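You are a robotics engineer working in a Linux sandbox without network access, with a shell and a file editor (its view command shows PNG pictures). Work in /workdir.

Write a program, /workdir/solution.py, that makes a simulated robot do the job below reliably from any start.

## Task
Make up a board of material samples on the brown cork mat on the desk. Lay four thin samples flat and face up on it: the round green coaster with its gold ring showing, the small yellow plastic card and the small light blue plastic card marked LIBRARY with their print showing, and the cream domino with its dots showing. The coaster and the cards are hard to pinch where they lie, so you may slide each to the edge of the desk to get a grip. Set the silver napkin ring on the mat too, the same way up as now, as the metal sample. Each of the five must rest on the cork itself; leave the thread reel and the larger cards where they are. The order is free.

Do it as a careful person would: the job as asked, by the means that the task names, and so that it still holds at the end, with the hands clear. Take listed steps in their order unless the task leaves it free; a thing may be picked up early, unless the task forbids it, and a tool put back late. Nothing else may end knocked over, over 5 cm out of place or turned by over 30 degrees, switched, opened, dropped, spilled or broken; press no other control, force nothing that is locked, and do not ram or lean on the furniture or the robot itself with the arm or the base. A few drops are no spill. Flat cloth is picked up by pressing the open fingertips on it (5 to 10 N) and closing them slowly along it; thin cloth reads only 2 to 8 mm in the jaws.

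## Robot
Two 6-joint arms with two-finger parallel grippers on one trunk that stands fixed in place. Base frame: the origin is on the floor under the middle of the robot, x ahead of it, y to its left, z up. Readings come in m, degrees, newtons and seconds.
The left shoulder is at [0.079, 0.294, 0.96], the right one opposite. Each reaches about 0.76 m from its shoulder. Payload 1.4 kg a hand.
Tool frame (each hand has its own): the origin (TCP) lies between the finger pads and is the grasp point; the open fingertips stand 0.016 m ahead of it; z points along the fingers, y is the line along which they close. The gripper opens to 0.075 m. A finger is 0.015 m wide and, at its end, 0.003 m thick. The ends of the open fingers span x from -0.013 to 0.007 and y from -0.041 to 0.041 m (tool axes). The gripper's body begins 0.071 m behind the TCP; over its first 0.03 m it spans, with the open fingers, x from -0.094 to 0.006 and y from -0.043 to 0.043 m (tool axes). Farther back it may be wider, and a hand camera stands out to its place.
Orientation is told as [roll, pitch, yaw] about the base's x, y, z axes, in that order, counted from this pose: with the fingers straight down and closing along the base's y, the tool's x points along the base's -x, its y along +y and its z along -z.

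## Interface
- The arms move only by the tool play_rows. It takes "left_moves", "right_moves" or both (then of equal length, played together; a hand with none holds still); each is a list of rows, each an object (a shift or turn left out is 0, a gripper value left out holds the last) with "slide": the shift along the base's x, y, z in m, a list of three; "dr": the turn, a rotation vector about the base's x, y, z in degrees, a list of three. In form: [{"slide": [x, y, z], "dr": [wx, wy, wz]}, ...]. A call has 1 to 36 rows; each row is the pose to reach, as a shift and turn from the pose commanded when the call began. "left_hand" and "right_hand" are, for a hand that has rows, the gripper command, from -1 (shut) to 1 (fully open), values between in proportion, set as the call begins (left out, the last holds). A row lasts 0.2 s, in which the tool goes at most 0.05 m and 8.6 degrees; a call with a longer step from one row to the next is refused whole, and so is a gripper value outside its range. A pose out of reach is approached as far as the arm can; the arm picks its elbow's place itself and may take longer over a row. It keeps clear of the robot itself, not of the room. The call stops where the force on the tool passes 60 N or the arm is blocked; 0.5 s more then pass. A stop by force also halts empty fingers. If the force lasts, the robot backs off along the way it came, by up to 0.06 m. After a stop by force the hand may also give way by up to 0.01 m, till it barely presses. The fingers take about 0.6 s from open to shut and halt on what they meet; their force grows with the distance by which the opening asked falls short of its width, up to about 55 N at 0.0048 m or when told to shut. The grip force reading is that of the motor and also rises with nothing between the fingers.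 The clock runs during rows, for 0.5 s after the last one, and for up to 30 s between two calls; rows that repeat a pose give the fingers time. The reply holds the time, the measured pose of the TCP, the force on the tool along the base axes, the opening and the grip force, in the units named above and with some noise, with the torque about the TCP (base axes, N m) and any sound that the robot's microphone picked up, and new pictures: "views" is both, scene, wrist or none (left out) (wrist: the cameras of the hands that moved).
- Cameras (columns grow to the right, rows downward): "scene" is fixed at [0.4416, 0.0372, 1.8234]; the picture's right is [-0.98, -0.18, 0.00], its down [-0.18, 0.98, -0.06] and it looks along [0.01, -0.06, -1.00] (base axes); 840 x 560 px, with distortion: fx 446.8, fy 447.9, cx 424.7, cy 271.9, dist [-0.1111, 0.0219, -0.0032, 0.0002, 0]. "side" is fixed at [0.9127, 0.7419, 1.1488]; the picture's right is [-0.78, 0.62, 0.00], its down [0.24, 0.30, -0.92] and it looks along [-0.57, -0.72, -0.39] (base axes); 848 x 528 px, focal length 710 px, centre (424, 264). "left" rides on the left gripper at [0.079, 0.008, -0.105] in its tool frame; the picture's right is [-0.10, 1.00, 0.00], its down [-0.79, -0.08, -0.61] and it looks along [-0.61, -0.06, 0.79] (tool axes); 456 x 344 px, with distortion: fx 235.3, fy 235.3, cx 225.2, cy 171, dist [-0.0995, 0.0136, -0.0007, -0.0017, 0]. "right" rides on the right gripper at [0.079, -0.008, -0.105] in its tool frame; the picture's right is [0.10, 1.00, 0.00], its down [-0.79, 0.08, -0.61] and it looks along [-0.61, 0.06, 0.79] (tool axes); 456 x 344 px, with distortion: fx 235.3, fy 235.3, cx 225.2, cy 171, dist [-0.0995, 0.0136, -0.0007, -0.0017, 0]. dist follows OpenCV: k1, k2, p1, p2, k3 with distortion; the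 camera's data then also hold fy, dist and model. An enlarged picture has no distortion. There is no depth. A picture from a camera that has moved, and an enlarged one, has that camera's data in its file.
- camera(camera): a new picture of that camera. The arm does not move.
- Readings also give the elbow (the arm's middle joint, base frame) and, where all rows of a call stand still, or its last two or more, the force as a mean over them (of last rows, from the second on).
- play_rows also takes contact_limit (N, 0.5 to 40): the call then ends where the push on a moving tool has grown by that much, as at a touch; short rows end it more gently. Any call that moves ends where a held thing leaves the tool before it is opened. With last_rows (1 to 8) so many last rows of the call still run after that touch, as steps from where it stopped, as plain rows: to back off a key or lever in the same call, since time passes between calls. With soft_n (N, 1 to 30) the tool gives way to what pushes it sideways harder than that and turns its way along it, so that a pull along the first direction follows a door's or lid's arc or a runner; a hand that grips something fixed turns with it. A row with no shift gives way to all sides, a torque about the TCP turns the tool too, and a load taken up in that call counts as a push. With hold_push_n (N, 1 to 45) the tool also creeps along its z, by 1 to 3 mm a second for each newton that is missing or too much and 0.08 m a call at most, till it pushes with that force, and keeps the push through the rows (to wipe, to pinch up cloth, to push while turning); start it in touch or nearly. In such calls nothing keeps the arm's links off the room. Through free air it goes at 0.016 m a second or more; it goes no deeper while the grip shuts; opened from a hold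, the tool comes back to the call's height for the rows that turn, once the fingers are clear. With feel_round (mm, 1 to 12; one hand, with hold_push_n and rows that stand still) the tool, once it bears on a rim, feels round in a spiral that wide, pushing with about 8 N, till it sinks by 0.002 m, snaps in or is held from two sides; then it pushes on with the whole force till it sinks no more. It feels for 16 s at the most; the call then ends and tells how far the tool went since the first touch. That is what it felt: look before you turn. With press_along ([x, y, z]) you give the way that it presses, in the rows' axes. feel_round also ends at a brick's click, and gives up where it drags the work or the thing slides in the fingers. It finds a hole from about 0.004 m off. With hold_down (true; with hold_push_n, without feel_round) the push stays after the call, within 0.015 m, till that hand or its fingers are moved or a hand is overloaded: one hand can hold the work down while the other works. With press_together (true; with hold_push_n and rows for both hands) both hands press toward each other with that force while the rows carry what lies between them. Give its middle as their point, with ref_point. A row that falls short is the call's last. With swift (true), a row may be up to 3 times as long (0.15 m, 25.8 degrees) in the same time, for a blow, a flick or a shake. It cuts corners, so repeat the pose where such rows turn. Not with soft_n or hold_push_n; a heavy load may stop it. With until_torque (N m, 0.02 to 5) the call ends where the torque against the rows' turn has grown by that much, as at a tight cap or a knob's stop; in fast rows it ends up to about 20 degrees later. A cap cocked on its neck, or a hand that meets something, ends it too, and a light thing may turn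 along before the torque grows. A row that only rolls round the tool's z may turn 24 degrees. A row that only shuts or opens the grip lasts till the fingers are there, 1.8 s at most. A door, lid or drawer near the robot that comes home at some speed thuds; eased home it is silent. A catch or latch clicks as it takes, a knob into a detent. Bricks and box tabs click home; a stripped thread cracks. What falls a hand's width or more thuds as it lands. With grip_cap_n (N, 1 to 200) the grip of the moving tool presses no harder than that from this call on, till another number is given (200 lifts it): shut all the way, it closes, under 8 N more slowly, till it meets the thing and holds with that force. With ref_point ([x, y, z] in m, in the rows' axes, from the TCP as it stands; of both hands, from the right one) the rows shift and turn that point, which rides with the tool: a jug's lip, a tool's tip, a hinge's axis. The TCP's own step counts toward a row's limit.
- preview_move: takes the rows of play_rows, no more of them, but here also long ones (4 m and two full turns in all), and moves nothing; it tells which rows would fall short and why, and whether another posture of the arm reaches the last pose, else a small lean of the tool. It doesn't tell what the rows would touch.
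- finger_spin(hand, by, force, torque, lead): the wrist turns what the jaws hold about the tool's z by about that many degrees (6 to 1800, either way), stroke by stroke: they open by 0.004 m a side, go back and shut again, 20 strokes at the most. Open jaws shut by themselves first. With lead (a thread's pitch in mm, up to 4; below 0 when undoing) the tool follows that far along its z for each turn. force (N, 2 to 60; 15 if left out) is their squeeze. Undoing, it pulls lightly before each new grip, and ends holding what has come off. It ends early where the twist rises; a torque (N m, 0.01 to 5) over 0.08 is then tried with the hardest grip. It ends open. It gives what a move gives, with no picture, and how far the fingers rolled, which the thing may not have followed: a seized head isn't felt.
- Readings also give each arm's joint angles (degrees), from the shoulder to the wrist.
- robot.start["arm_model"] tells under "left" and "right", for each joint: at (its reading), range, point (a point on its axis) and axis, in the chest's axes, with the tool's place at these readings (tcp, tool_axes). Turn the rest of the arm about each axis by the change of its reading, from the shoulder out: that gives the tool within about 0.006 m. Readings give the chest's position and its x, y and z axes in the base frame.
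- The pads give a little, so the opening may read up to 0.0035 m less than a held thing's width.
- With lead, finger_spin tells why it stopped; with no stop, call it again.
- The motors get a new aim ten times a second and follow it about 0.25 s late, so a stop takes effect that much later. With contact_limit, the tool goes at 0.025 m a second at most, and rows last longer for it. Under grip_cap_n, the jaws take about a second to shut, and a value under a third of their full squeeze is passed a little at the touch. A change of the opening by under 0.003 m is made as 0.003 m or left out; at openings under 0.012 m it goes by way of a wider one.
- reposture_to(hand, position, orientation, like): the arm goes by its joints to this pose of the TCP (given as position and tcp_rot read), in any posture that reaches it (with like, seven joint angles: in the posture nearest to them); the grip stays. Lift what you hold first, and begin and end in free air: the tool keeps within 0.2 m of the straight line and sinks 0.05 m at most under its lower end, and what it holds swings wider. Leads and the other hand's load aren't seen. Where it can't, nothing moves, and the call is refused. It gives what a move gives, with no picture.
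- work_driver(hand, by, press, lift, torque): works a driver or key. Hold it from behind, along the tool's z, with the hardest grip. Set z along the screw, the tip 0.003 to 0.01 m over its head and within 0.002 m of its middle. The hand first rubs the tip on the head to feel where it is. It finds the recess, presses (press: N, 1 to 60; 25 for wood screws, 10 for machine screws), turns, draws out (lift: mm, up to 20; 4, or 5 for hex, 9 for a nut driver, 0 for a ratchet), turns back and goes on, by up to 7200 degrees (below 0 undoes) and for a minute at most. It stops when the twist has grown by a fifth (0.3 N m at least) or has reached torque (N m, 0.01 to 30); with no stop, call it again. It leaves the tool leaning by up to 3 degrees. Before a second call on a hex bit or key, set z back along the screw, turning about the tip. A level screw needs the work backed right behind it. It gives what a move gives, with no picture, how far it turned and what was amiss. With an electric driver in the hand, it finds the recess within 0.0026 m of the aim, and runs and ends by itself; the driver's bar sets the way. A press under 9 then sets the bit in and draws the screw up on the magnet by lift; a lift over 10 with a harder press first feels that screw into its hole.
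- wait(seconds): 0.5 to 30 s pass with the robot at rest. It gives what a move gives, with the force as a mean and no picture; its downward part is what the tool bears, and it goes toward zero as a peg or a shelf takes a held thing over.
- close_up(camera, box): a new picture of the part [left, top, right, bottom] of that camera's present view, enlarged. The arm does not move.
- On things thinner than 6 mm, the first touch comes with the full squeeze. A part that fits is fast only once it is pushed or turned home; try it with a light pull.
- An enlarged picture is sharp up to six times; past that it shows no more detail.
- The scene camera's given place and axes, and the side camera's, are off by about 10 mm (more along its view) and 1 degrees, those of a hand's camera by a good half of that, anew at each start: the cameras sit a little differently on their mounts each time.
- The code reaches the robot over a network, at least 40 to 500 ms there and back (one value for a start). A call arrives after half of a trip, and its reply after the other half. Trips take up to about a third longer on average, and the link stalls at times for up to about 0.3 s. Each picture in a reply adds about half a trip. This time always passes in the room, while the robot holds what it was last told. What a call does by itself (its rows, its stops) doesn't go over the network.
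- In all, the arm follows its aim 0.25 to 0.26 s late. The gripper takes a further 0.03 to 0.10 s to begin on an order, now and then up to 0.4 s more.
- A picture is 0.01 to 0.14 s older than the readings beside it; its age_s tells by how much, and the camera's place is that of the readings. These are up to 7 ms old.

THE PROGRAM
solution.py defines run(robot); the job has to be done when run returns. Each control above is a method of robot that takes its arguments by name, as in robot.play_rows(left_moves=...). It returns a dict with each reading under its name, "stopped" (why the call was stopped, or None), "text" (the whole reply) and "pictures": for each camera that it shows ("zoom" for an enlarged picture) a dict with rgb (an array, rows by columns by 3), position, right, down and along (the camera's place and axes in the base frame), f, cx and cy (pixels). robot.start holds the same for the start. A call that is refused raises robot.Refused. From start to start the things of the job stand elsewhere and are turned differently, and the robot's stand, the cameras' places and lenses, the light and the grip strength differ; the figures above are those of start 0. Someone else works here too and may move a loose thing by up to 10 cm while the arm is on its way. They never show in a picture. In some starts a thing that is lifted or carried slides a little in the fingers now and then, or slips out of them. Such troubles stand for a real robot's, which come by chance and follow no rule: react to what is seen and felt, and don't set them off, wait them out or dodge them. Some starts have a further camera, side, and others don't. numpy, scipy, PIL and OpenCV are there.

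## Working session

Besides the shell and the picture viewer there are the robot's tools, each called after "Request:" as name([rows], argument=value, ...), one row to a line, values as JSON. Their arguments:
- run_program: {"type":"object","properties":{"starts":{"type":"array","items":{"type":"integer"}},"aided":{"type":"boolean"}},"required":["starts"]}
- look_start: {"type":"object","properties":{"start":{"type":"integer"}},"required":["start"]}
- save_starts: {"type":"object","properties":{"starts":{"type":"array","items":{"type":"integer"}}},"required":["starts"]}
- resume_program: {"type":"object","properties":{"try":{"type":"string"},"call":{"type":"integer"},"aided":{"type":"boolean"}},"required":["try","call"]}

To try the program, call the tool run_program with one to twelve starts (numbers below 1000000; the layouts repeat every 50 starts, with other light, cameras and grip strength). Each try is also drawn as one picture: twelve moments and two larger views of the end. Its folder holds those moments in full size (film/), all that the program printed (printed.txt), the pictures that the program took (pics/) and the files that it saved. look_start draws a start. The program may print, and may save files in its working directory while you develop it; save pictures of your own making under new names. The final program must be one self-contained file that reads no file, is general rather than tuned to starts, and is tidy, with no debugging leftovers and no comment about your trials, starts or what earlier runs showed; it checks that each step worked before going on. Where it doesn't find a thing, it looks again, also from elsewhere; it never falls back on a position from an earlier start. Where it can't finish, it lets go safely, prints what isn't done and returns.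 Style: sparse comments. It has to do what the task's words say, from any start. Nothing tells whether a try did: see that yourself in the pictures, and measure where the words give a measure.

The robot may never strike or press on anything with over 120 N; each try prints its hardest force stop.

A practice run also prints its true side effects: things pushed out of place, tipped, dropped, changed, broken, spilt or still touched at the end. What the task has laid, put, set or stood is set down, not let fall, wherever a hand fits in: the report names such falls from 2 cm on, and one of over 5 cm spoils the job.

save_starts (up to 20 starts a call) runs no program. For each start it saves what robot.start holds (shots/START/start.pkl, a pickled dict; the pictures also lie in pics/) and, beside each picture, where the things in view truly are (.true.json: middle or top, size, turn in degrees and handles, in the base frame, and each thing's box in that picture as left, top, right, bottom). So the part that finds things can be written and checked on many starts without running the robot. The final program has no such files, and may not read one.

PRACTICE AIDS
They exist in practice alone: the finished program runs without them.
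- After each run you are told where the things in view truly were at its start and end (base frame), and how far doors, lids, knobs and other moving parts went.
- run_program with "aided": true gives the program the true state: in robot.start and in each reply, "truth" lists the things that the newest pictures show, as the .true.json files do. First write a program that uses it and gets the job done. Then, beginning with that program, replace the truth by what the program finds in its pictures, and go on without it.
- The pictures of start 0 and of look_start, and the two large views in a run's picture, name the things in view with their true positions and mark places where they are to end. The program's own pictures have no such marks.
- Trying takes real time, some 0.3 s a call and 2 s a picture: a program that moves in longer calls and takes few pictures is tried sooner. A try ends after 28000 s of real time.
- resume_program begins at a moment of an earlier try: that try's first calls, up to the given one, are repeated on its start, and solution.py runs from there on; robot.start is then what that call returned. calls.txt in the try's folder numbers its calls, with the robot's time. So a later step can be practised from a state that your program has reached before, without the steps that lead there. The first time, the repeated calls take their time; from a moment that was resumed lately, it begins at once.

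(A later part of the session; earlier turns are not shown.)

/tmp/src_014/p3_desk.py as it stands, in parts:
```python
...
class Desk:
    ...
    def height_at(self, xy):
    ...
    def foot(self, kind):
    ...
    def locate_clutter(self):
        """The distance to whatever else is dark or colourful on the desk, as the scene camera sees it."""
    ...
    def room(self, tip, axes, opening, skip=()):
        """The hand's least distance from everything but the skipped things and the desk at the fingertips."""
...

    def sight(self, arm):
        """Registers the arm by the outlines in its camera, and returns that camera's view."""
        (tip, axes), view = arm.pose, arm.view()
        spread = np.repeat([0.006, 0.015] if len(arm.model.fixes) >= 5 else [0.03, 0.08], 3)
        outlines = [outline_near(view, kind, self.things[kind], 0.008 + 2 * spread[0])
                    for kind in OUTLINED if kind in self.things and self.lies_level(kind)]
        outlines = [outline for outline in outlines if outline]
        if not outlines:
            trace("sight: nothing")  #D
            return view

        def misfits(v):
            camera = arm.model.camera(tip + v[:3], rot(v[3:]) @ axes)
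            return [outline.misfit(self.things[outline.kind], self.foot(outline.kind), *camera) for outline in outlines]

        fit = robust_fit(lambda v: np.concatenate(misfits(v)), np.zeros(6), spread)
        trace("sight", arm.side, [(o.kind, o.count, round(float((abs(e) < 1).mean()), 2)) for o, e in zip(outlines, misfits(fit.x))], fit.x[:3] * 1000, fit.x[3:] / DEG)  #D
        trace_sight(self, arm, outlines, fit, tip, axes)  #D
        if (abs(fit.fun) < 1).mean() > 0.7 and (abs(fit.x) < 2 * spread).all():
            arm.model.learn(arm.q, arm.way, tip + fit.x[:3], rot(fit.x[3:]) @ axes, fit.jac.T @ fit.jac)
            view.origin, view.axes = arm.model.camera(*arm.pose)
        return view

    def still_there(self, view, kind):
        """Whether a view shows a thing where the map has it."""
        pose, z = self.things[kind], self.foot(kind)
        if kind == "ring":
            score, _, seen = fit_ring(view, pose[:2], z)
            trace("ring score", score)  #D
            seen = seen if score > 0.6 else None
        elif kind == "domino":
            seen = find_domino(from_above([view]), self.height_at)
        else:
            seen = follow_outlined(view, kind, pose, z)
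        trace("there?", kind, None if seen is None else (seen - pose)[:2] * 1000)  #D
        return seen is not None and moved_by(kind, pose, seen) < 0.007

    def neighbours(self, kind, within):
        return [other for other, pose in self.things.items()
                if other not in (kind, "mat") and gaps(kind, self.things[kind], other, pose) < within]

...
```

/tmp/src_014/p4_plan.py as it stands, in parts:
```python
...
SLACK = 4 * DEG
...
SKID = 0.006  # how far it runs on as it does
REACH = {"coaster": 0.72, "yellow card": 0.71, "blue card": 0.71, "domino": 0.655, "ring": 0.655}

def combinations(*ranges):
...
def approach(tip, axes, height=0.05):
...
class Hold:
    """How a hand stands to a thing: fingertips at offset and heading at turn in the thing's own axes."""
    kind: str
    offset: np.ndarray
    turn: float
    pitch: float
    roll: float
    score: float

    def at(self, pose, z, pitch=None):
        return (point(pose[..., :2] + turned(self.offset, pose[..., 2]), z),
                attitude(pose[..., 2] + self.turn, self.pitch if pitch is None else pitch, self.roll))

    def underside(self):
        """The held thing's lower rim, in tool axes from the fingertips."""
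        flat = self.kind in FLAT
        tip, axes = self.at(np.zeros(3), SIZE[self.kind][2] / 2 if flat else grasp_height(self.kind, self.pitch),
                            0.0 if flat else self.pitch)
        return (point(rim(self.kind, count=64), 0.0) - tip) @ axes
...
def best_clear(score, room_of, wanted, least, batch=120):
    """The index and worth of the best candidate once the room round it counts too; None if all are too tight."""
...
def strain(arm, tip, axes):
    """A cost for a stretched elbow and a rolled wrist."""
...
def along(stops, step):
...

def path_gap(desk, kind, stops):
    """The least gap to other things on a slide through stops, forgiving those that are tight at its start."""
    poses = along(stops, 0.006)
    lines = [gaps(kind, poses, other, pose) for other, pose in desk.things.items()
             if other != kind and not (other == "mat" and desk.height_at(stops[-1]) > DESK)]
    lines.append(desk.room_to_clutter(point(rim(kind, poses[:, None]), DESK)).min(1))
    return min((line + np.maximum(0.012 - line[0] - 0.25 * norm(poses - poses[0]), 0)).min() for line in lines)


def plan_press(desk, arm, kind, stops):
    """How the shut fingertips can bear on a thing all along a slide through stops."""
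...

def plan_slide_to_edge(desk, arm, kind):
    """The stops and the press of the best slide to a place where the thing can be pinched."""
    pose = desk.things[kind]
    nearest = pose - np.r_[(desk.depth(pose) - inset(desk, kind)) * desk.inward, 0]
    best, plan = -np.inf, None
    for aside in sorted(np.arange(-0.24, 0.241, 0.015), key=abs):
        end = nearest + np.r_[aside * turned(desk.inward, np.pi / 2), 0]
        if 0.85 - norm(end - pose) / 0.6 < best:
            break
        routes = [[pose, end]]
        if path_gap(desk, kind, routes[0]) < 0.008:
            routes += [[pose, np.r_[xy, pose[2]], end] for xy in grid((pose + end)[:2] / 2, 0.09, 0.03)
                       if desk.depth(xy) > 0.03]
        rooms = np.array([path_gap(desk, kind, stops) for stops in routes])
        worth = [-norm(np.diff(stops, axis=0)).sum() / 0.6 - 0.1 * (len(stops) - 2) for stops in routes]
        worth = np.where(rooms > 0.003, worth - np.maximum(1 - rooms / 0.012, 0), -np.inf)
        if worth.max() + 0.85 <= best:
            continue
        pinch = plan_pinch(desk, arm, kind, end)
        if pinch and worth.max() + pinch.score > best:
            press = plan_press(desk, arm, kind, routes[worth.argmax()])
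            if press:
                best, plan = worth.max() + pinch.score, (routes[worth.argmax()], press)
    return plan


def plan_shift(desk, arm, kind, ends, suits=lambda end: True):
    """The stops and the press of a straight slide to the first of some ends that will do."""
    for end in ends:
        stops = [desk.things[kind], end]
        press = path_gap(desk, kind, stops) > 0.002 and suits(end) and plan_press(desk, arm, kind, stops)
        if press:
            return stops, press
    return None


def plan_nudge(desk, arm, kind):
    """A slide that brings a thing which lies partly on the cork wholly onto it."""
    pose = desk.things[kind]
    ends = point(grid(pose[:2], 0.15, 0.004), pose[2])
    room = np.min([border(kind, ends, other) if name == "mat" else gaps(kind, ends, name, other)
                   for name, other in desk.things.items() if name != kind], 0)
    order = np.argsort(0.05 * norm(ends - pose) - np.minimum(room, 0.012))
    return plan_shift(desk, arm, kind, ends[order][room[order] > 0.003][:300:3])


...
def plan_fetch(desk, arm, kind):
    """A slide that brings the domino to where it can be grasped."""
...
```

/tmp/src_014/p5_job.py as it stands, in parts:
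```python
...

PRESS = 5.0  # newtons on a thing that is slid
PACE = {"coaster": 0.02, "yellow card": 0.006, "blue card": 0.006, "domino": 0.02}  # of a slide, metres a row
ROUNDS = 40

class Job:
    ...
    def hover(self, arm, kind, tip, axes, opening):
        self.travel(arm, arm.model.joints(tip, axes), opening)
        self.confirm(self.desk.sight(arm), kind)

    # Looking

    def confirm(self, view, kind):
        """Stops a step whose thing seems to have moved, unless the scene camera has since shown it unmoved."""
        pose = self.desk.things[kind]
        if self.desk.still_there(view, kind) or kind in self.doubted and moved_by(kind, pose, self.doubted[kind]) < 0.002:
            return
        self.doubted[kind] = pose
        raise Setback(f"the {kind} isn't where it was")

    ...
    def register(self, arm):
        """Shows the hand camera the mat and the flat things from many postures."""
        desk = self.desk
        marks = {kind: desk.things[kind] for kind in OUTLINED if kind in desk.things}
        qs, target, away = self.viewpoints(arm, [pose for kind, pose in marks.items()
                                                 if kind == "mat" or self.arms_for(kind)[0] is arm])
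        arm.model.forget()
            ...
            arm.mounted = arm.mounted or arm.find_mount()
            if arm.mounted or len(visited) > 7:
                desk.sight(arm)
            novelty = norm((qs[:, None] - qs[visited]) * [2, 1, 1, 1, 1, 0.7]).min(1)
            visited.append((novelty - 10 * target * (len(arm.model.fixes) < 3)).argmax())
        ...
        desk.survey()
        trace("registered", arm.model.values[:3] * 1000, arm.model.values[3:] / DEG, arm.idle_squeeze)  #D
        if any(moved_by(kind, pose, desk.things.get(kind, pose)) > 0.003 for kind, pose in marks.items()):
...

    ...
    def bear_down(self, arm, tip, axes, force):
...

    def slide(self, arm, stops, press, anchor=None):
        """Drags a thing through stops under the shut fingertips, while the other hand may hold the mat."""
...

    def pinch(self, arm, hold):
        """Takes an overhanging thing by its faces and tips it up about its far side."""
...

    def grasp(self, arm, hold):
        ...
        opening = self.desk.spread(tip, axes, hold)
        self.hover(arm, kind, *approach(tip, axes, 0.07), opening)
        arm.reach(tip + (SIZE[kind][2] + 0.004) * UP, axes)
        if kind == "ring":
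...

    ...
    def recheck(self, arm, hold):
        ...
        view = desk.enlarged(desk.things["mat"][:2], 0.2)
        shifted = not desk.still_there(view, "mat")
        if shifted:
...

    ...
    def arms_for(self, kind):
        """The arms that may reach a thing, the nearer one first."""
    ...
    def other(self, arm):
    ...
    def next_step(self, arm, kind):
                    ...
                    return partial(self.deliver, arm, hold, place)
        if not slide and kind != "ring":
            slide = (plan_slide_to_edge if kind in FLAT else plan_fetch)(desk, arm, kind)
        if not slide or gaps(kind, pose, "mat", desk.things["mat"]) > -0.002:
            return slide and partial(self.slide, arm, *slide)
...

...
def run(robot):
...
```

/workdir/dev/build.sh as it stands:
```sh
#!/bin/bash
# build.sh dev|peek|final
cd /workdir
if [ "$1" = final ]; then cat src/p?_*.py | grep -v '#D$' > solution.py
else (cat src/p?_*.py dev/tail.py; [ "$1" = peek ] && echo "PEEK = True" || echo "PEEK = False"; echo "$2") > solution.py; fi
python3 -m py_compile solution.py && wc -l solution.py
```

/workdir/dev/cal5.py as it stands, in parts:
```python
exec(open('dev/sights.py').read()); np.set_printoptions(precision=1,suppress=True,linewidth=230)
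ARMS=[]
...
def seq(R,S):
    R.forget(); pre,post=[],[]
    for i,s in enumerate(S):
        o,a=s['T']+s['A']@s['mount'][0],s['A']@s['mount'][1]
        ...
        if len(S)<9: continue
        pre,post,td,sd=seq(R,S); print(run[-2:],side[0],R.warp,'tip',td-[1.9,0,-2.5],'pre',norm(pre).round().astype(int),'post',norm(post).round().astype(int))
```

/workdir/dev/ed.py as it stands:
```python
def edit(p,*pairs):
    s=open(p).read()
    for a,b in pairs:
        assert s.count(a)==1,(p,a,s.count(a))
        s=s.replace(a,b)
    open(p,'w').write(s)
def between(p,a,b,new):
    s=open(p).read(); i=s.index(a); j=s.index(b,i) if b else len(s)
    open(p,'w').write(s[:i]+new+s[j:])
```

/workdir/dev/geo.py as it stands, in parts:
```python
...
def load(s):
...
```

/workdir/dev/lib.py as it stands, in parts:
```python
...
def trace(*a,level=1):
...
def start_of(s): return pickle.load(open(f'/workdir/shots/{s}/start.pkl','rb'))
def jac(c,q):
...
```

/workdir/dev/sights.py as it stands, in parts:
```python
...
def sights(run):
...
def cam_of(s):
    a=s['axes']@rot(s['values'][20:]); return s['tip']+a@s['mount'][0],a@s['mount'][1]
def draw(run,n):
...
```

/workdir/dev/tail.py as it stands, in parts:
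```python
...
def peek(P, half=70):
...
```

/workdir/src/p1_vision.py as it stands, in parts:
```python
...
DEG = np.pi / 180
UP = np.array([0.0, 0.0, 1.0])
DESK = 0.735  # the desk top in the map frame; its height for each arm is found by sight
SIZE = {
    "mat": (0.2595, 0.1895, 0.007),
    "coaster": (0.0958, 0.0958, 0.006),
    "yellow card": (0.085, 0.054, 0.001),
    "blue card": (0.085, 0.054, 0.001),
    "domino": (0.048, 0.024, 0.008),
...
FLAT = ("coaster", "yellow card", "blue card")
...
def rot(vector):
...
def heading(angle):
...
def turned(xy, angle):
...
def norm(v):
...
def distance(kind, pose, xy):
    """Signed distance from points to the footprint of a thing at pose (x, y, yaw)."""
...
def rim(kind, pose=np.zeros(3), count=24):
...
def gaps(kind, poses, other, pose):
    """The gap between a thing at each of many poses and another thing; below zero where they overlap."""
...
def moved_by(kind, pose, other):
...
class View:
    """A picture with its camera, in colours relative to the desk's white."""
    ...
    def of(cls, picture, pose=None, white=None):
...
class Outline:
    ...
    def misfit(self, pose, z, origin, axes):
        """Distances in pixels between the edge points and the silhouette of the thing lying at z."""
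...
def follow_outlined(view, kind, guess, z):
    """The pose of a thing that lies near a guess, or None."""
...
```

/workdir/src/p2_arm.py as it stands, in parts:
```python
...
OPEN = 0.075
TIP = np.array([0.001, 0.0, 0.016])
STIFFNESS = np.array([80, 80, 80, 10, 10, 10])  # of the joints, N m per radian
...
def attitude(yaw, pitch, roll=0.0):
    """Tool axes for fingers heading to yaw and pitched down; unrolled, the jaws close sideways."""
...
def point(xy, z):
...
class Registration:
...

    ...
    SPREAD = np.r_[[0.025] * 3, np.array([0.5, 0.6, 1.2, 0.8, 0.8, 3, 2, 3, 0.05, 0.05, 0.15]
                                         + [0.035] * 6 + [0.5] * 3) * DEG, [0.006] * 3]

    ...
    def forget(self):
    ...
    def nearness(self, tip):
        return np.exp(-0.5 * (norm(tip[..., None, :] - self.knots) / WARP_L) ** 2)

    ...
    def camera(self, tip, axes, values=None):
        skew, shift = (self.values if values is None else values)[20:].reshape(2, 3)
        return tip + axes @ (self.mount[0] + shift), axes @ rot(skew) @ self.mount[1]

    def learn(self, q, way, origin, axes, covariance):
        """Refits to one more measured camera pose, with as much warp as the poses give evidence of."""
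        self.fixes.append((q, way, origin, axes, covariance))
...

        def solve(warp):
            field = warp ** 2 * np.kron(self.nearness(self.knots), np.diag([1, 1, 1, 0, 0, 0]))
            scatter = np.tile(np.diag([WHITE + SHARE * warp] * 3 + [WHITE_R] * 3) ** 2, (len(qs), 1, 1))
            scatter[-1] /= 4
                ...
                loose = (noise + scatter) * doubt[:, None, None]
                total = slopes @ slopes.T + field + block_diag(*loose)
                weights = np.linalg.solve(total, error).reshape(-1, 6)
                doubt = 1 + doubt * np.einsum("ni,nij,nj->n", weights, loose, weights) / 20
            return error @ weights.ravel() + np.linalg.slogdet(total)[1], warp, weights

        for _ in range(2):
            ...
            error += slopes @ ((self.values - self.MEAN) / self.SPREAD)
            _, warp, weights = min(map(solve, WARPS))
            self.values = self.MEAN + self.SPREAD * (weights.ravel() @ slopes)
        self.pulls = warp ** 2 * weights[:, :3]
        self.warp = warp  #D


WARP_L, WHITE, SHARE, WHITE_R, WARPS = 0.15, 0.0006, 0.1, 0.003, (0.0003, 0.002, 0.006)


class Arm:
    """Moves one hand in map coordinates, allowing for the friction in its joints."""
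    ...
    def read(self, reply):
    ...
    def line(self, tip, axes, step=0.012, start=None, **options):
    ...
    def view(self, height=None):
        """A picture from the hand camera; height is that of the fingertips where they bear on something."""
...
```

```bash
cd /workdir && cat > /tmp/e3.py <<'EOF'
exec(open('dev/ed.py').read())
edit('src/p2_arm.py',
('TIP = np.array([0.001, 0.0, 0.016])','TIP = np.array([0.003, 0.0, 0.0135])'),
('''        return tip + axes @ (self.mount[0] + shift), axes @ rot(skew) @ self.mount[1]
''','''        axes = axes @ rot(skew)
        return tip + axes @ (self.mount[0] + shift), axes @ self.mount[1]
'''),
('* DEG, [0.006] * 3]','* DEG, [0.008] * 3]'),
('/ WARP_L) ** 2)','/ 0.15) ** 2)'),
('''WARP_L, WHITE, SHARE, WHITE_R, WARPS = 0.15, 0.0006, 0.1, 0.003, (0.0003, 0.002, 0.006)


''',''),
('''with as much warp as the poses give evidence of."""''','''with as much warp and camera shift as there is evidence of."""'''),
('''        def solve(warp):
''','''        def solve(warp, shift):
            freedom = np.r_[np.ones(23), [shift] * 3] ** 2
'''),
('[WHITE + SHARE * warp] * 3 + [WHITE_R] * 3','[0.0006 + 0.1 * warp] * 3 + [0.003] * 3'),
('total = slopes @ slopes.T','total = freedom * slopes @ slopes.T'),
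('''            return error @ weights.ravel() + np.linalg.slogdet(total)[1], warp, weights
''','''            surprise = error @ weights.ravel() + np.linalg.slogdet(total)[1]
            return surprise, freedom * (weights.ravel() @ slopes), warp ** 2 * weights[:, :3]
'''),
('''            _, warp, weights = min(map(solve, WARPS))
            self.values = self.MEAN + self.SPREAD * (weights.ravel() @ slopes)
        self.pulls = warp ** 2 * weights[:, :3]
        self.warp = warp  #D
''','''            fits = itertools.starmap(solve, itertools.product((0.0003, 0.002, 0.006), (0.08, 1)))
            _, scaled, self.pulls = min(fits, key=lambda fit: fit[0])
            self.values = self.MEAN + scaled * self.SPREAD
'''))
edit('src/p3_desk.py',
('''    def sight(self, arm):
        """Registers the arm by the outlines in its camera, and returns that camera's view."""''',
'''    def sight(self, arm, sure=False):
        """Registers the arm by the outlines in its camera, and returns that camera's view.

        A large correction is accepted only if the map is sure to be up to date.
        """'''),
('[0.006, 0.015] if len(arm.model.fixes) >= 5 else [0.03, 0.08]','[0.03, 0.08] if sure else [0.006, 0.015]'),
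('''            arm.model.learn(arm.q, arm.way, tip + fit.x[:3], rot(fit.x[3:]) @ axes, fit.jac.T @ fit.jac)
''','''            arm.model.learn(arm.q, arm.way, *camera(fit.x), np.linalg.inv(fit.jac.T @ fit.jac + np.eye(6)))
'''),
('''        def misfits(v):
            camera = arm.model.camera(tip + v[:3], rot(v[3:]) @ axes)
            return [outline.misfit(self.things[outline.kind], self.foot(outline.kind), *camera) for outline in outlines]
''','''        def camera(v):
            return arm.model.camera(tip + v[:3], rot(v[3:]) @ axes)

        def misfits(v):
            return [outline.misfit(self.things[outline.kind], self.foot(outline.kind), *camera(v)) for outline in outlines]
'''),
('''    def still_there(self, view, kind):
        """Whether a view shows a thing where the map has it."""
''','''    def follow(self, view, kind):
        """A thing's pose as a view shows it near where the map has it, or None."""
'''),
('''        return seen is not None and moved_by(kind, pose, seen) < 0.007
''','''        return seen

    def agrees(self, kind, seen):
        return seen is not None and moved_by(kind, self.things[kind], seen) < 0.007
'''))
edit('src/p5_job.py',
('''        self.confirm(self.desk.sight(arm), kind)
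''','''        return self.confirm(self.desk.sight(arm, self.cleared(kind)), kind)
'''),
('''    def confirm(self, view, kind):
        """Stops a step whose thing seems to have moved, unless the scene camera has since shown it unmoved."""
        pose = self.desk.things[kind]
        if self.desk.still_there(view, kind) or kind in self.doubted and moved_by(kind, pose, self.doubted[kind]) < 0.002:
            return
''','''    def cleared(self, kind):
        """Whether the scene camera has shown a thing unmoved since a hand camera cast doubt on its place."""
        return kind in self.doubted and moved_by(kind, self.desk.things[kind], self.doubted[kind]) < 0.002

    def confirm(self, view, kind):
        """A thing's pose as a hand camera shows it; stops the step if the thing seems to have moved."""
        pose, seen = self.desk.things[kind], self.desk.follow(view, kind)
        if self.desk.agrees(kind, seen) or self.cleared(kind):
            return seen if seen is not None and moved_by(kind, pose, seen) < 0.02 else pose
'''),
('''            if arm.mounted or len(visited) > 7:
                desk.sight(arm)
''','''            desk.sight(arm, sure=True)
'''),
('shifted = not desk.still_there(view, "mat")','shifted = not desk.agrees("mat", desk.follow(view, "mat"))'),
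('''        self.hover(arm, kind, *approach(tip, axes, 0.07), opening)
''','''        seen = self.hover(arm, kind, *approach(tip, axes, 0.07), opening)
        tip[:2] += (seen - self.desk.things[kind])[:2] * (1 if self.cleared(kind) else 0.5)
'''),
('arm.model.values[3:] / DEG, arm.idle','arm.model.values[3:23] / DEG, arm.model.values[23:] * 1000, abs(arm.model.nearness(arm.model.knots) @ arm.model.pulls).max(), arm.idle'))
edit('src/p4_plan.py',
('''    lines = [gaps(kind, poses, other, pose) for other, pose in desk.things.items()
             if other != kind and not (other == "mat" and desk.height_at(stops[-1]) > DESK)]
''','''    lines = [gaps(kind, poses, other, pose) for other, pose in desk.things.items() if other not in (kind, *skip)]
'''),
('def path_gap(desk, kind, stops):','def path_gap(desk, kind, stops, skip=()):'),
('def plan_shift(desk, arm, kind, ends, suits=lambda end: True):','def plan_shift(desk, arm, kind, ends, suits=lambda end: True, skip=()):'),
('press = path_gap(desk, kind, stops) > 0.002','press = path_gap(desk, kind, stops, skip) > 0.002'),
('ends[order][room[order] > 0.003][:300:3])','ends[order][room[order] > 0.003][:300:3], skip=("mat",))'))
edit('dev/cal5.py',("    R.forget(); pre,post=[],[]\n","    R.forget(); pre,post=[],[]; R.mount[0]=S[-1]['mount'][0]\n"),("R.warp,'tip',td-[1.9,0,-2.5]","round(abs(R.nearness(R.knots)@R.pulls).max()*1000,1),'tip',td"))
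edit('dev/sights.py',("a=s['axes']@rot(s['values'][20:]); return s['tip']+a@s['mount'][0]","a=s['axes']@rot(s['values'][20:23]); return s['tip']+a@(s['mount'][0]+(s['values'][23:] if len(s['values'])>23 else 0))"))
EOF
python3 /tmp/e3.py; grep -n still_there src/*.py; python3 dev/cal5.py
```

```text
10 l 0.2 tip [ 0.9  0.  -3. ] pre [6 2] post [3 1]
10 r 0.2 tip [-0.4  0.  -0.2] pre [2 1 4 0 1 1 1 2 2 5] post [0 0 1 0 0 0 0 1 1 4]
11 l 0.1 tip [-0.3 -0.2 -0.2] pre [1 2] post [0 1]
11 r 0.2 tip [-0.8  0.1 -0.6] pre [2 1 0 0 1 2 1 1 1 3 2] post [0 0 0 0 1 1 1 1 1 3 2]
13 r 0.1 tip [-0.1  0.3 -0. ] pre [2 1 4 2 1 1] post [0 0 3 1 0 1]
14 l 0.2 tip [-0.3 -0.1 -0.3] pre [ 0  1  4  4 12] post [ 0  1  4  4 12]
14 r 0.3 tip [-0.  -0.4 -0.6] pre [1 1 0 2 3 1 1 2 1] post [0 0 0 1 3 0 0 1 0]
15 l 0.2 tip [-0.1  0.  -0.4] pre [1 1 8] post [0 0 8]
15 r 0.1 tip [ 0.3  0.1 -0.3] pre [1 0 3 1 1 2 2] post [0 0 2 1 1 1 1]
16 l 0.3 tip [-0.5  1.1 -0.4] pre [2 1 1 6 1 1 1 2] post [1 1 1 6 1 1 1 2]
16 r 0.2 tip [-0.8 -0.6 -0.6] pre [ 1  0  2  2  1  0 35  2 22 20  4] post [ 0  0  1  1  0  0 35  1 22 20  4]
17 l 2.1 tip [-0.8  0.2 -0. ] pre [6 4 6 9] post [0 1 0 9]
17 r 0.2 tip [-0.2  0.5 -0.6] pre [1 3 3 1 0 2 2] post [0 1 2 0 0 1 1]
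12 l 0.2 tip [-0.5 -0.3 -0.1] pre [2 5 3 1 1] post [0 2 1 1 0]
12 r 0.2 tip [-0.4  0.1 -0.6] pre [2 2 2 1 2 2 1] post [0 1 1 1 1 1 0]
18 l 0.3 tip [-0.9  0.3  0.3] pre [2 2 1 2 1] post [1 1 0 1 0]
18 r 3.8 tip [-0.5 -0.4 -0.6] pre [ 1  3  2  0 14 11  2  1] post [ 0  1  1  0 12  4  1  0]
19 r 0.2 tip [-0.3  0.2 -0.5] pre [2 4 2 2 0 1 2 2 1] post [0 2 1 1 0 1 1 1 0]
20 l 0.2 tip [-0.3 -0.  -0.4] pre [1 1 3 2] post [0 1 1 1]
20 r 0.2 tip [ 0.3  0.6 -0.6] pre [1 5 2 1 2 1 3] post [0 2 1 0 1 0 2]
21 l 0.2 tip [-0.9  0.3 -0.4] pre [1 5 2 2 2] post [1 4 0 1 1]
21 r 0.2 tip [ 0.2 -0.  -0.6] pre [1 3 2 1 3 1 1] post [0 1 1 1 2 1 0]
22 l 0.2 tip [-0.  -0.2  0.1] pre [2 1 2 1] post [0 1 1 1]
22 r 0.2 tip [-0.4  0.4 -0.6] pre [1 1 1 0 1 2 2] post [1 1 1 0 0 1 1]
23 l 0.2 tip [-0.6 -0.1 -0.1] pre [1 2 2 4 1] post [1 0 1 4 0]
23 r 0.2 tip [-0.2 -0.9 -0.7] pre [2 2 2 1 1 1 0] post [1 0 1 0 1 0 0]
24 l 0.2 tip [-0.1 -0.1 -0.4] pre [1 4 1 1] post [0 2 0 1]
24 r 0.3 tip [-0.5 -0.4 -0.2] pre [1 3 2 2 1 3 1] post [0 2 0 1 1 2 1]
29 l 0.2 tip [-0.2 -0.1  0.1] pre [3 1 2 3 2 1] post [0 0 1 1 1 1]
29 r 8.0 tip [ 0.6 -0.8  0.8] pre [ 2 10  1  3  8  5  1  3  1  7  6] post [1 0 0 0 0 1 1 0 1 3 1]
33 l 0.2 tip [  8.3  -2.3 -13.3] pre [1 2 0 1 3 3 3 1] post [1 1 0 0 2 1 2 0]
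33 r 0.2 tip [-0.7  0.1 -0.6] pre [1 5 1 1 0 1 1 2 1] post [0 2 1 1 0 1 1 2 0]
34 l 0.1 tip [0.1 0.5 0.2] pre [1 1 0 0 0 1 1 2 0] post [0 0 0 0 0 0 1 1 0]
34 r 0.2 tip [-0.4 -0.4 -0. ] pre [2 2 2 1 1 1 1 4 2] post [0 1 1 0 0 1 1 4 1]
36 l 0.3 tip [ 0.7  1.3 -0.2] pre [3 3 2 2 2 1 2] post [1 1 0 1 1 0 1]
36 r 16.0 tip [-0.9 -1.8  0.7] pre [ 1  2  5  1  4  9 20  3  1  1  4  2  9  3] post [2 2 0 0 1 0 3 2 1 1 1 1 1 0]
```

```bash
cd /workdir && cat > /tmp/e4.py <<'EOF'
exec(open('dev/ed.py').read())
edit('src/p4_plan.py',
('''    score: float

''','''    score: float
    opening: float = 0.0

'''),
('''def plan_slide_to_edge(desk, arm, kind):
    """The stops and the press of the best slide to a place where the thing can be pinched."""
''','''def plan_rake(desk, arm, kind, stops):
    """How the parted fingertips can stand on the desk behind a thing, to draw it to the next stop."""
    pose, (dx, dy, _) = stops[0], stops[1] - stops[0]
    course = np.arctan2(dy, dx)
    edge = rim(kind, pose, 48)
    inward = np.stack([distance(kind, pose, edge - d) - distance(kind, pose, edge + d) for d in 0.002 * np.eye(2)], -1)
    skew = np.arctan2(*turned(inward, -course).T[::-1])
    aside = turned(edge - pose[:2], -course)[:, 1]
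    behind = abs(skew) < 62 * DEG
    i, j, pitch = combinations(np.flatnonzero(behind & (aside > 0.008)), np.flatnonzero(behind & (aside < -0.008)),
                               np.arange(40, 81, 5) * DEG)
    yaw, opening = np.arctan2(*(edge[i] - edge[j]).T[::-1]) + np.pi / 2, norm(edge[i] - edge[j])
    lead = (edge[i] + edge[j]) / 2 - pose[:2] + (0.003 + SIZE[kind][2] / np.tan(pitch))[:, None] * heading(yaw)
    tips = point(along([pose[:2] - RUN_UP * heading(course), stops[1][:2]], 0.03)[:, None] + lead, DESK)
    axes = attitude(yaw, pitch)
    slack = np.minimum(arm.slack(tips - 0.01 * UP, axes), arm.slack(*approach(tips, axes))).min(0)
    askew = np.maximum(np.minimum(skew[i], skew[j]), -np.maximum(skew[i], skew[j]))
    score = (np.minimum(np.minimum(aside[i], -aside[j]), 0.02) / 0.02 - opening / 0.1 + np.cos(yaw - course + np.pi)
             - np.maximum(askew, 0) / (25 * DEG) - abs(pitch - 70 * DEG) / (70 * DEG) - strain(arm, tips, axes).max(0))
    score[(slack < SLACK) | (askew > 25 * DEG) | (opening > 0.06)] = -np.inf
    best = best_clear(score, lambda some: np.array([desk.room(tips[:, k], axes[k], opening[k], (kind,)).min() for k in some]),
                      0.012, 0.002, 30)
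    if best is None:
        return None
    k, worth = best
    return Hold(kind, turned(lead[k], -pose[2]), yaw[k] - pose[2], pitch[k], 0.0, worth, opening[k])


def plan_slide_to_edge(desk, arm, kind, ways):
    """The stops of the best slide to a place where the thing can be pinched, and the first hold that the ways give."""
'''),
('''            press = plan_press(desk, arm, kind, routes[worth.argmax()])
            if press:
                best, plan = worth.max() + pinch.score, (routes[worth.argmax()], press)
''','''            stops = routes[worth.argmax()]
            hold = next(filter(None, (way(desk, arm, kind, stops) for way in ways)), None)
            if hold:
                best, plan = worth.max() + pinch.score, (stops[:2] if hold.opening else stops, hold)
'''),
('''REACH = {''','''RUN_UP = 0.007  # how far behind a thing the fingertips come down to draw it along
REACH = {'''))
s=open('src/p5_job.py').read()
a=s.index('    def slide(self'); b=s.index('    def pinch(')
s=s[:a]+'''    def slide(self, arm, stops, hold, anchor=None):
        """Draws a thing through stops, with the fingertips on it or behind it; the other hand may hold the mat."""
        desk, kind, raking = self.desk, hold.kind, hold.opening > 0
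        z = (DESK if raking else max(map(desk.height_at, stops)) + SIZE[kind][2]) + 0.004 * np.cos(hold.pitch)
        force, pace = (RAKE, 0.01) if raking else (PRESS, PACE[kind])
        aim, axes = hold.at(stops[0], z)
        lead = aim[:2] - stops[0][:2]
        at = aim - raking * RUN_UP * (stops[1] - stops[0]) / norm(stops[1] - stops[0])
        trace("SLIDE", kind, arm.side, np.array(stops)[:, :2].ravel(), np.array([stops[0][2] + hold.turn, hold.pitch, hold.roll]) / DEG, hold.score, "rake" * raking, hold.opening)  #D
        if anchor:
            self.hover(self.other(arm), "mat", *approach(*anchor), 0)
            self.bear_down(self.other(arm), *anchor, 1.5 * PRESS)
        self.hover(arm, kind, *approach(at, axes), hold.opening)
        self.bear_down(arm, at, axes, force)
        peek(aim)  #D
        if kind in FLAT:
            self.confirm(arm.view(z), kind)
        self.slides[kind] += 1
        now, slip = stops[0], 0
        for start, goal in zip(stops, stops[1:]):
            course = (goal - start) / norm(goal - start)
            for _ in range(8):
                left = (goal - now) @ course
                if slip > 0.012 or left < 0.002:
                    break
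                way = course if raking else (goal - now) * [1, 1, 0] / norm((goal - now)[:2])
                aim = aim + way * np.clip(left - 0.008, min(left, 0.02), 0.07)
                arm.line(aim, axes, pace, (at, axes), push=force * (0.3 * way - UP))
                at, reckoned = aim, np.r_[arm.pose[0][:2] - lead, now[2]]
                seen = follow_outlined(arm.view(z), kind, reckoned, desk.height_at(goal)) if kind in FLAT else None
                now = reckoned if seen is None else seen
                slip = norm(now[:2] - reckoned[:2])
                trace("slid", (arm.pose[0] - aim) * 1000, "now", (now - goal)[:2] * 1000, (now - goal)[2] / DEG, "slip", slip * 1000 if seen is not None else None)  #D
        peek(aim)  #D
        arm.line(arm.pose[0] + 0.015 * UP, arm.pose[1], step=0.008)

'''+s[b:]
open('src/p5_job.py','w').write(s)
edit('src/p5_job.py',
('''PRESS = 5.0  # newtons on a thing that is slid
''','''PRESS = 5.0  # newtons on a thing that is slid
RAKE = 3.0  # newtons on the desk behind it
'''),
('''        if not slide and kind != "ring":
            slide = (plan_slide_to_edge if kind in FLAT else plan_fetch)(desk, arm, kind)
''','''        if not slide and kind in FLAT:
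            slide = plan_slide_to_edge(desk, arm, kind, (plan_rake, plan_press)[::-1 if self.slides[kind] % 3 == 2 else 1])
        if not slide and kind == "domino":
            slide = plan_fetch(desk, arm, kind)
'''))
EOF
python3 /tmp/e4.py; cat > dev/t_plan.py <<'EOF'
exec(open('dev/lib.py').read()); import time,re
def job_at(run,n=None):
    st=start_of(int(run.split('start')[-1])%50); J=Job(type('R',(),{'start':st,'Refused':Setback}))
    fs=sorted(glob.glob(f'runs/{run}/top*.pkl')); f=fs[0] if n is None else f'runs/{run}/top{n:03d}.pkl'
    im,o,a,m,w,things,inw,off,_=pickle.load(open(f,'rb')); d=J.desk
    d.top=View(cv2.imdecode(im,1),o,a,m,white=w); d.things,d.inward,d.offset=things,inw,off; d.locate_clutter()
    T=re.findall(r'registered \[([^\]]*)\] \[([^\]]*)\]',open(f'runs/{run}/trace.txt').read())
    for arm,(b,v) in zip(J.arms,T[-2:]):
        arm.model.values[:3]=np.array(b.split(),float)/1000; arm.model.values[3:11]=np.array(v.split(),float)[:8]*DEG
    return J
if __name__=='__main__':
  for r in sorted(glob.glob('runs/014_*')+glob.glob('runs/010_start1[01356]')):
    J=job_at(r[5:]); out=[]
    for k in FLAT:
        t=time.time(); p=plan_slide_to_edge(J.desk,J.arms_for(k)[0],k,(plan_rake,plan_press))
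        if not p: out.append(k[0]+' none'); continue
        s,h=p; d=s[1]-s[0]; w=lambda a:(a/DEG+180)%360-180
        out.append(f"{k[0]}:{len(s)} {norm(d)*1000:3.0f}mm back{w(np.arctan2(-d[1],-d[0])):4.0f} yaw{w(s[0][2]+h.turn):4.0f} p{h.pitch/DEG:.0f} o{h.opening*1000:2.0f} {h.score:4.1f} {time.time()-t:.1f}s")
    print(r[-2:],' | '.join(out))
EOF
python3 dev/t_plan.py
```

```text
10 c:2 103mm back  -4 yaw  -4 p55 o42  1.3 0.7s | y:2 136mm back -37 yaw -48 p50 o38  1.0 1.6s | b:2  72mm back  29 yaw   9 p70 o49  1.4 1.6s
11 c:2 126mm back -78 yaw -79 p70 o42  1.2 1.0s | y:2 182mm back  59 yaw  68 p70 o55  1.0 1.4s | b:2 139mm back -65 yaw -63 p70 o49  1.0 1.9s
13 c:2  90mm back -45 yaw -45 p70 o37  1.3 0.7s | y:2  75mm back  49 yaw  57 p70 o59  1.1 0.9s | b:2  94mm back  25 yaw  35 p70 o55  1.3 1.4s
15 c:2  51mm back  -4 yaw   4 p65 o53  1.3 0.2s | y:2  52mm back  -4 yaw   3 p65 o43  1.4 0.7s | b:2  57mm back -56 yaw -40 p70 o31  1.2 1.3s
16 c:2  91mm back  19 yaw  19 p70 o42  1.5 1.2s | y:2 196mm back  50 yaw  28 p65 o20  0.9 1.8s | b:2 179mm back -67 yaw -42 p70 o54  1.0 2.1s
12 c:2  70mm back  -1 yaw   0 p65 o42  1.4 0.6s | y:2 103mm back  60 yaw  73 p70 o55  1.0 1.4s | b:2  69mm back -27 yaw  -3 p70 o44  1.4 0.8s
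18 c:2  38mm back  -7 yaw  -4 p70 o42  1.5 0.5s | y:2  90mm back  -7 yaw -20 p70 o54  1.2 1.3s | b:2 104mm back  29 yaw   9 p60 o52  1.2 1.9s
19 c:2 160mm back -31 yaw -26 p50 o53  1.0 0.7s | y:2 143mm back  36 yaw  29 p65 o43  1.3 1.9s | b:2  34mm back -64 yaw -73 p70 o55  1.1 1.4s
20 c:2 104mm back  -8 yaw  -6 p55 o42  1.3 0.6s | y:2  65mm back  68 yaw  83 p70 o54  0.9 1.0s | b:2  94mm back -73 yaw -62 p70 o54  0.9 1.4s
21 c:2  72mm back  58 yaw  56 p70 o42  1.3 1.1s | y:2 103mm back   1 yaw -20 p70 o54  1.3 0.8s | b:2  65mm back -26 yaw -29 p70 o55  1.2 1.9s
22 c:2 130mm back -41 yaw -37 p60 o48  1.1 1.4s | y:2 196mm back  78 yaw -30 p70 o 0 -0.1 1.8s | b:2 170mm back -81 yaw -85 p70 o55  0.9 1.4s
23 c:2  72mm back   6 yaw   8 p65 o42  1.4 0.8s | y:2 156mm back -44 yaw -56 p60 o38  1.0 1.5s | b:2 175mm back -44 yaw -21 p70 o54  1.1 1.9s
24 c:2  36mm back  -0 yaw   0 p70 o37  1.5 0.5s | y:2 135mm back -34 yaw -49 p55 o34  0.9 1.5s | b:2  70mm back -60 yaw -40 p70 o23  0.5 1.3s
29 c:2  74mm back   1 yaw   4 p55 o42  1.2 0.4s | y:2 115mm back -14 yaw   4 p60 o27  1.2 0.9s | b:2 155mm back  62 yaw  72 p60 o38  1.1 1.9s
33 c:2  96mm back   4 yaw   4 p60 o42  1.4 0.8s | y:2 122mm back  11 yaw -15 p60 o54  1.2 0.8s | b:2  54mm back -53 yaw -30 p70 o54  1.2 1.3s
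34 c:2 107mm back  36 yaw  37 p65 o42  1.4 0.7s | y:2 140mm back -46 yaw -46 p70 o41  1.3 1.8s | b:2 106mm back -43 yaw -48 p70 o55  1.1 1.0s
36 c:2 188mm back  -6 yaw  -7 p50 o48  1.1 1.1s | y:2 255mm back  56 yaw  74 p70 o54  0.3 1.8s | b:2  94mm back  -6 yaw   7 p70 o56  1.4 0.7s
```

```bash
cd /workdir && dev/build.sh dev
```

```text
1814 solution.py
```

Request:
run_program(starts=[34,11,36,33], aided=true)

```text
start 34: the program crashed; ended at 155 s after 65 calls; force stops 0; side effects: none; picture: runs/015_start34/film.png
truly, at the start (base frame, m): coaster middle [0.518, -0.115, 0.739], turned -17.0 degrees; cork mat middle [0.482, 0.101, 0.74], turned 91.0 degrees; expired card middle [0.532, -0.286, 0.737], turned 135.0 degrees; expired card middle [0.477, 0.424, 0.737], turned -167.0 degrees; domino middle [0.557, -0.211, 0.74], turned 32.0 degrees; napkin ring middle [0.541, 0.32, 0.75], turned 172.0 degrees; thread reel middle [0.638, -0.219, 0.759], turned -178.0 degrees
truly, at the end (base frame, m): coaster middle [0.518, -0.115, 0.739], turned -17.0 degrees; cork mat middle [0.482, 0.101, 0.74], turned 91.0 degrees; expired card middle [0.532, -0.286, 0.737], turned 135.0 degrees; expired card middle [0.477, 0.424, 0.737], turned -167.0 degrees; domino middle [0.557, -0.211, 0.74], turned 32.0 degrees; napkin ring middle [0.541, 0.32, 0.75], turned 172.0 degrees
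truly, parts that move: label printer power button slides from 0 (shut) to 2 (open) mm: -0 at the start, -0 to -0 on the way, -0 at the end; battery tester test button slides from 0 (shut) to 2 (open) mm: -0 at the start, -0 to -0 on the way, -0 at the end; label printer clear button slides from 0 (shut) to 2 (open) mm: -0 at the start, -0 to -0 on the way, -0 at the end; label printer z key slides from 0 (shut) to 2 (open) mm: -0 at the start, -0 to -0 on the way, -0 at the end; label printer x key slides from 0 (shut) to 2 (open) mm: -0 at the start, -0 to -0 on the way, -0 at the end; label printer c key slides from 0 (shut) to 2 (open) mm: -0 at the start, -0 to -0 on the way, -0 at the end; label printer v key slides from 0 (shut) to 2 (open) mm: -0 at the start, -0 to -0 on the way, -0 at the end; label printer print button slides from 0 (shut) to 2 (open) mm: -0 at the start, -0 to -0 on the way, -0 at the end
Traceback (most recent call last):
  File "solution.py", line 1810, in run
    try: _run(_S["robot"])
         ~~~~^^^^^^^^^^^^^
  File "solution.py", line 1755, in run
    Job(robot).work()
    ~~~~~~~~~~~~~~~^^
  File "solution.py", line 1746, in work
    idle = 0 if self.advance() else idle + 1
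                ~~~~~~~~~~~~^^
  File "solution.py", line 1734, in advance
    step()
    ~~~~^^
  File "solution.py", line 1528, in slide
    trace("SLIDE", kind, arm.side, np.array(stops)[:, :2].ravel(), np.array([stops[0][2] + hold.turn, hold.pitch, hold.roll]) / DEG, hold.score, "rake" * raking, hold.opening)  #D
                                                                                                                                                 ~~~~~~~^~~~~~~~
TypeError: can't multiply sequence by non-int of type 'numpy.bool'

start 11: the program crashed; ended at 126 s after 53 calls; force stops 0; side effects: none; picture: runs/015_start11/film.png
truly, at the start (base frame, m): coaster middle [0.411, -0.316, 0.732], turned 158.0 degrees; cork mat middle [0.505, 0.03, 0.733], turned -18.0 degrees; expired card middle [0.442, -0.425, 0.73], turned 16.0 degrees; expired card middle [0.526, 0.353, 0.73], turned 26.0 degrees; domino middle [0.592, -0.178, 0.733], turned -73.0 degrees; napkin ring middle [0.617, 0.333, 0.743], turned -86.0 degrees; thread reel middle [0.574, -0.344, 0.752], turned 173.0 degrees; recipe card middle [0.651, -0.464, 0.73], turned -94.0 degrees; lesson bill middle [0.639, -0.653, 0.73], turned -103.0 degrees; rechargeable battery middle [0.717, 0.234, 0.754], turned -97.0 degrees
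truly, at the end (base frame, m): coaster middle [0.411, -0.316, 0.732], turned 158.0 degrees; cork mat middle [0.505, 0.03, 0.733], turned -18.0 degrees; expired card middle [0.442, -0.425, 0.73], turned 16.0 degrees; expired card middle [0.526, 0.353, 0.73], turned 26.0 degrees; domino middle [0.592, -0.178, 0.733], turned -73.0 degrees; napkin ring middle [0.617, 0.333, 0.743], turned -86.0 degrees; thread reel middle [0.574, -0.344, 0.752], turned 173.0 degrees
truly, parts that move: label printer power button slides from 0 (shut) to 2 (open) mm: -0 at the start, -0 to -0 on the way, -0 at the end; battery tester test button slides from 0 (shut) to 2 (open) mm: -0 at the start, -0 to -0 on the way, -0 at the end; laminator power switch turns from 0 (shut) to 20 (open) degrees: -0 at the start, -0 to -0 on the way, -0 at the end; label printer z key slides from 0 (shut) to 2 (open) mm: -0 at the start, -0 to -0 on the way, -0 at the end; label printer x key slides from 0 (shut) to 2 (open) mm: -0 at the start, -0 to -0 on the way, -0 at the end; label printer a key slides from 0 (shut) to 2 (open) mm: -0 at the start, -0 to -0 on the way, -0 at the end; label printer clear button slides from 0 (shut) to 2 (open) mm: -0 at the start, -0 to -0 on the way, -0 at the end; label printer c key slides from 0 (shut) to 2 (open) mm: -0 at the start, -0 to -0 on the way, -0 at the end
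Traceback (most recent call last):
  File "solution.py", line 1810, in run
    try: _run(_S["robot"])
         ~~~~^^^^^^^^^^^^^
  File "solution.py", line 1755, in run
    Job(robot).work()
    ~~~~~~~~~~~~~~~^^
  File "solution.py", line 1746, in work
    idle = 0 if self.advance() else idle + 1
                ~~~~~~~~~~~~^^
  File "solution.py", line 1734, in advance
    step()
    ~~~~^^
  File "solution.py", line 1528, in slide
    trace("SLIDE", kind, arm.side, np.array(stops)[:, :2].ravel(), np.array([stops[0][2] + hold.turn, hold.pitch, hold.roll]) / DEG, hold.score, "rake" * raking, hold.opening)  #D
                                                                                                                                                 ~~~~~~~^~~~~~~~
TypeError: can't multiply sequence by non-int of type 'numpy.bool'

start 36: the program crashed; ended at 128 s after 55 calls; force stops 0; side effects: none; picture: runs/015_start36/film.png
truly, at the start (base frame, m): coaster middle [0.583, -0.164, 0.734], turned 103.0 degrees; cork mat middle [0.503, 0.065, 0.734], turned -95.0 degrees; expired card middle [0.501, -0.306, 0.731], turned -16.0 degrees; expired card middle [0.537, 0.396, 0.731], turned 114.0 degrees; domino middle [0.642, -0.061, 0.735], turned 42.0 degrees; napkin ring middle [0.459, 0.296, 0.745], turned 180.0 degrees; thread reel middle [0.585, -0.294, 0.753], turned 175.0 degrees; recipe card middle [0.665, -0.411, 0.731], turned -92.0 degrees; lesson bill middle [0.658, -0.602, 0.731], turned -101.0 degrees; label printer print button middle [0.684, -0.252, 0.763], slid to -0.0 (shut 0.0, open 0.002)
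truly, at the end (base frame, m): coaster middle [0.583, -0.164, 0.734], turned 103.0 degrees; cork mat middle [0.503, 0.065, 0.734], turned -95.0 degrees; expired card middle [0.501, -0.306, 0.731], turned -16.0 degrees; expired card middle [0.537, 0.396, 0.731], turned 114.0 degrees; domino middle [0.642, -0.061, 0.735], turned 42.0 degrees; napkin ring middle [0.459, 0.296, 0.745], turned 180.0 degrees; thread reel middle [0.585, -0.294, 0.753], turned 175.0 degrees
truly, parts that move: label printer print button slides from 0 (shut) to 2 (open) mm: -0 at the start, -0 to -0 on the way, -0 at the end; label printer power button slides from 0 (shut) to 2 (open) mm: -0 at the start, -0 to -0 on the way, -0 at the end; label printer z key slides from 0 (shut) to 2 (open) mm: -0 at the start, -0 to -0 on the way, -0 at the end; label printer x key slides from 0 (shut) to 2 (open) mm: -0 at the start, -0 to -0 on the way, -0 at the end; label printer clear button slides from 0 (shut) to 2 (open) mm: -0 at the start, -0 to -0 on the way, -0 at the end; battery tester test button slides from 0 (shut) to 2 (open) mm: -0 at the start, -0 to -0 on the way, -0 at the end; laminator power switch turns from 0 (shut) to 20 (open) degrees: -0 at the start, -0 to -0 on the way, -0 at the end; label printer c key slides from 0 (shut) to 2 (open) mm: -0 at the start, -0 to -0 on the way, -0 at the end
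Traceback (most recent call last):
  File "solution.py", line 1810, in run
    try: _run(_S["robot"])
         ~~~~^^^^^^^^^^^^^
  File "solution.py", line 1755, in run
    Job(robot).work()
    ~~~~~~~~~~~~~~~^^
  File "solution.py", line 1746, in work
    idle = 0 if self.advance() else idle + 1
                ~~~~~~~~~~~~^^
  File "solution.py", line 1734, in advance
    step()
    ~~~~^^
  File "solution.py", line 1528, in slide
    trace("SLIDE", kind, arm.side, np.array(stops)[:, :2].ravel(), np.array([stops[0][2] + hold.turn, hold.pitch, hold.roll]) / DEG, hold.score, "rake" * raking, hold.opening)  #D
                                                                                                                                                 ~~~~~~~^~~~~~~~
TypeError: can't multiply sequence by non-int of type 'numpy.bool'

start 33: the program crashed; ended at 130 s after 57 calls; force stops 0; side effects: none; picture: runs/015_start33/film.png
truly, at the start (base frame, m): coaster middle [0.561, -0.193, 0.737], turned -177.0 degrees; cork mat middle [0.51, 0.189, 0.737], turned 101.0 degrees; expired card middle [0.586, -0.307, 0.734], turned 75.0 degrees; expired card middle [0.447, 0.412, 0.734], turned -113.0 degrees; domino middle [0.674, -0.16, 0.738], turned 134.0 degrees; napkin ring middle [0.604, 0.386, 0.748], turned -45.0 degrees; rechargeable battery middle [0.704, 0.344, 0.758], turned -86.0 degrees; rechargeable battery middle [0.701, 0.394, 0.758], turned -86.0 degrees; rechargeable battery middle [0.749, 0.347, 0.758], turned -86.0 degrees; mobile phone middle [0.769, 0.228, 0.738], turned -86.0 degrees; rechargeable battery middle [0.746, 0.397, 0.758], turned -86.0 degrees; blunt pencil middle [0.788, 0.109, 0.737], turned -172.0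 degrees
truly, at the end (base frame, m): coaster middle [0.561, -0.193, 0.737], turned -177.0 degrees; cork mat middle [0.51, 0.189, 0.737], turned 101.0 degrees; expired card middle [0.586, -0.307, 0.734], turned 75.0 degrees; expired card middle [0.447, 0.412, 0.734], turned -113.0 degrees; domino middle [0.674, -0.16, 0.738], turned 134.0 degrees; napkin ring middle [0.604, 0.386, 0.748], turned -45.0 degrees
truly, parts that move: battery tester test button slides from 0 (shut) to 2 (open) mm: -0 at the start, -0 to -0 on the way, -0 at the end; label printer power button slides from 0 (shut) to 2 (open) mm: -0 at the start, -0 to -0 on the way, -0 at the end; label printer clear button slides from 0 (shut) to 2 (open) mm: -0 at the start, -0 to -0 on the way, -0 at the end; label printer z key slides from 0 (shut) to 2 (open) mm: -0 at the start, -0 to -0 on the way, -0 at the end; label printer x key slides from 0 (shut) to 2 (open) mm: -0 at the start, -0 to -0 on the way, -0 at the end; label printer c key slides from 0 (shut) to 2 (open) mm: -0 at the start, -0 to -0 on the way, -0 at the end; label printer v key slides from 0 (shut) to 2 (open) mm: -0 at the start, -0 to -0 on the way, -0 at the end; label printer print button slides from 0 (shut) to 2 (open) mm: -0 at the start, -0 to -0 on the way, -0 at the end
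Traceback (most recent call last):
  File "solution.py", line 1810, in run
    try: _run(_S["robot"])
         ~~~~^^^^^^^^^^^^^
  File "solution.py", line 1755, in run
    Job(robot).work()
    ~~~~~~~~~~~~~~~^^
  File "solution.py", line 1746, in work
    idle = 0 if self.advance() else idle + 1
                ~~~~~~~~~~~~^^
  File "solution.py", line 1734, in advance
    step()
    ~~~~^^
  File "solution.py", line 1528, in slide
    trace("SLIDE", kind, arm.side, np.array(stops)[:, :2].ravel(), np.array([stops[0][2] + hold.turn, hold.pitch, hold.roll]) / DEG, hold.score, "rake" * raking, hold.opening)  #D
                                                                                                                                                 ~~~~~~~^~~~~~~~
TypeError: can't multiply sequence by non-int of type 'numpy.bool'
```

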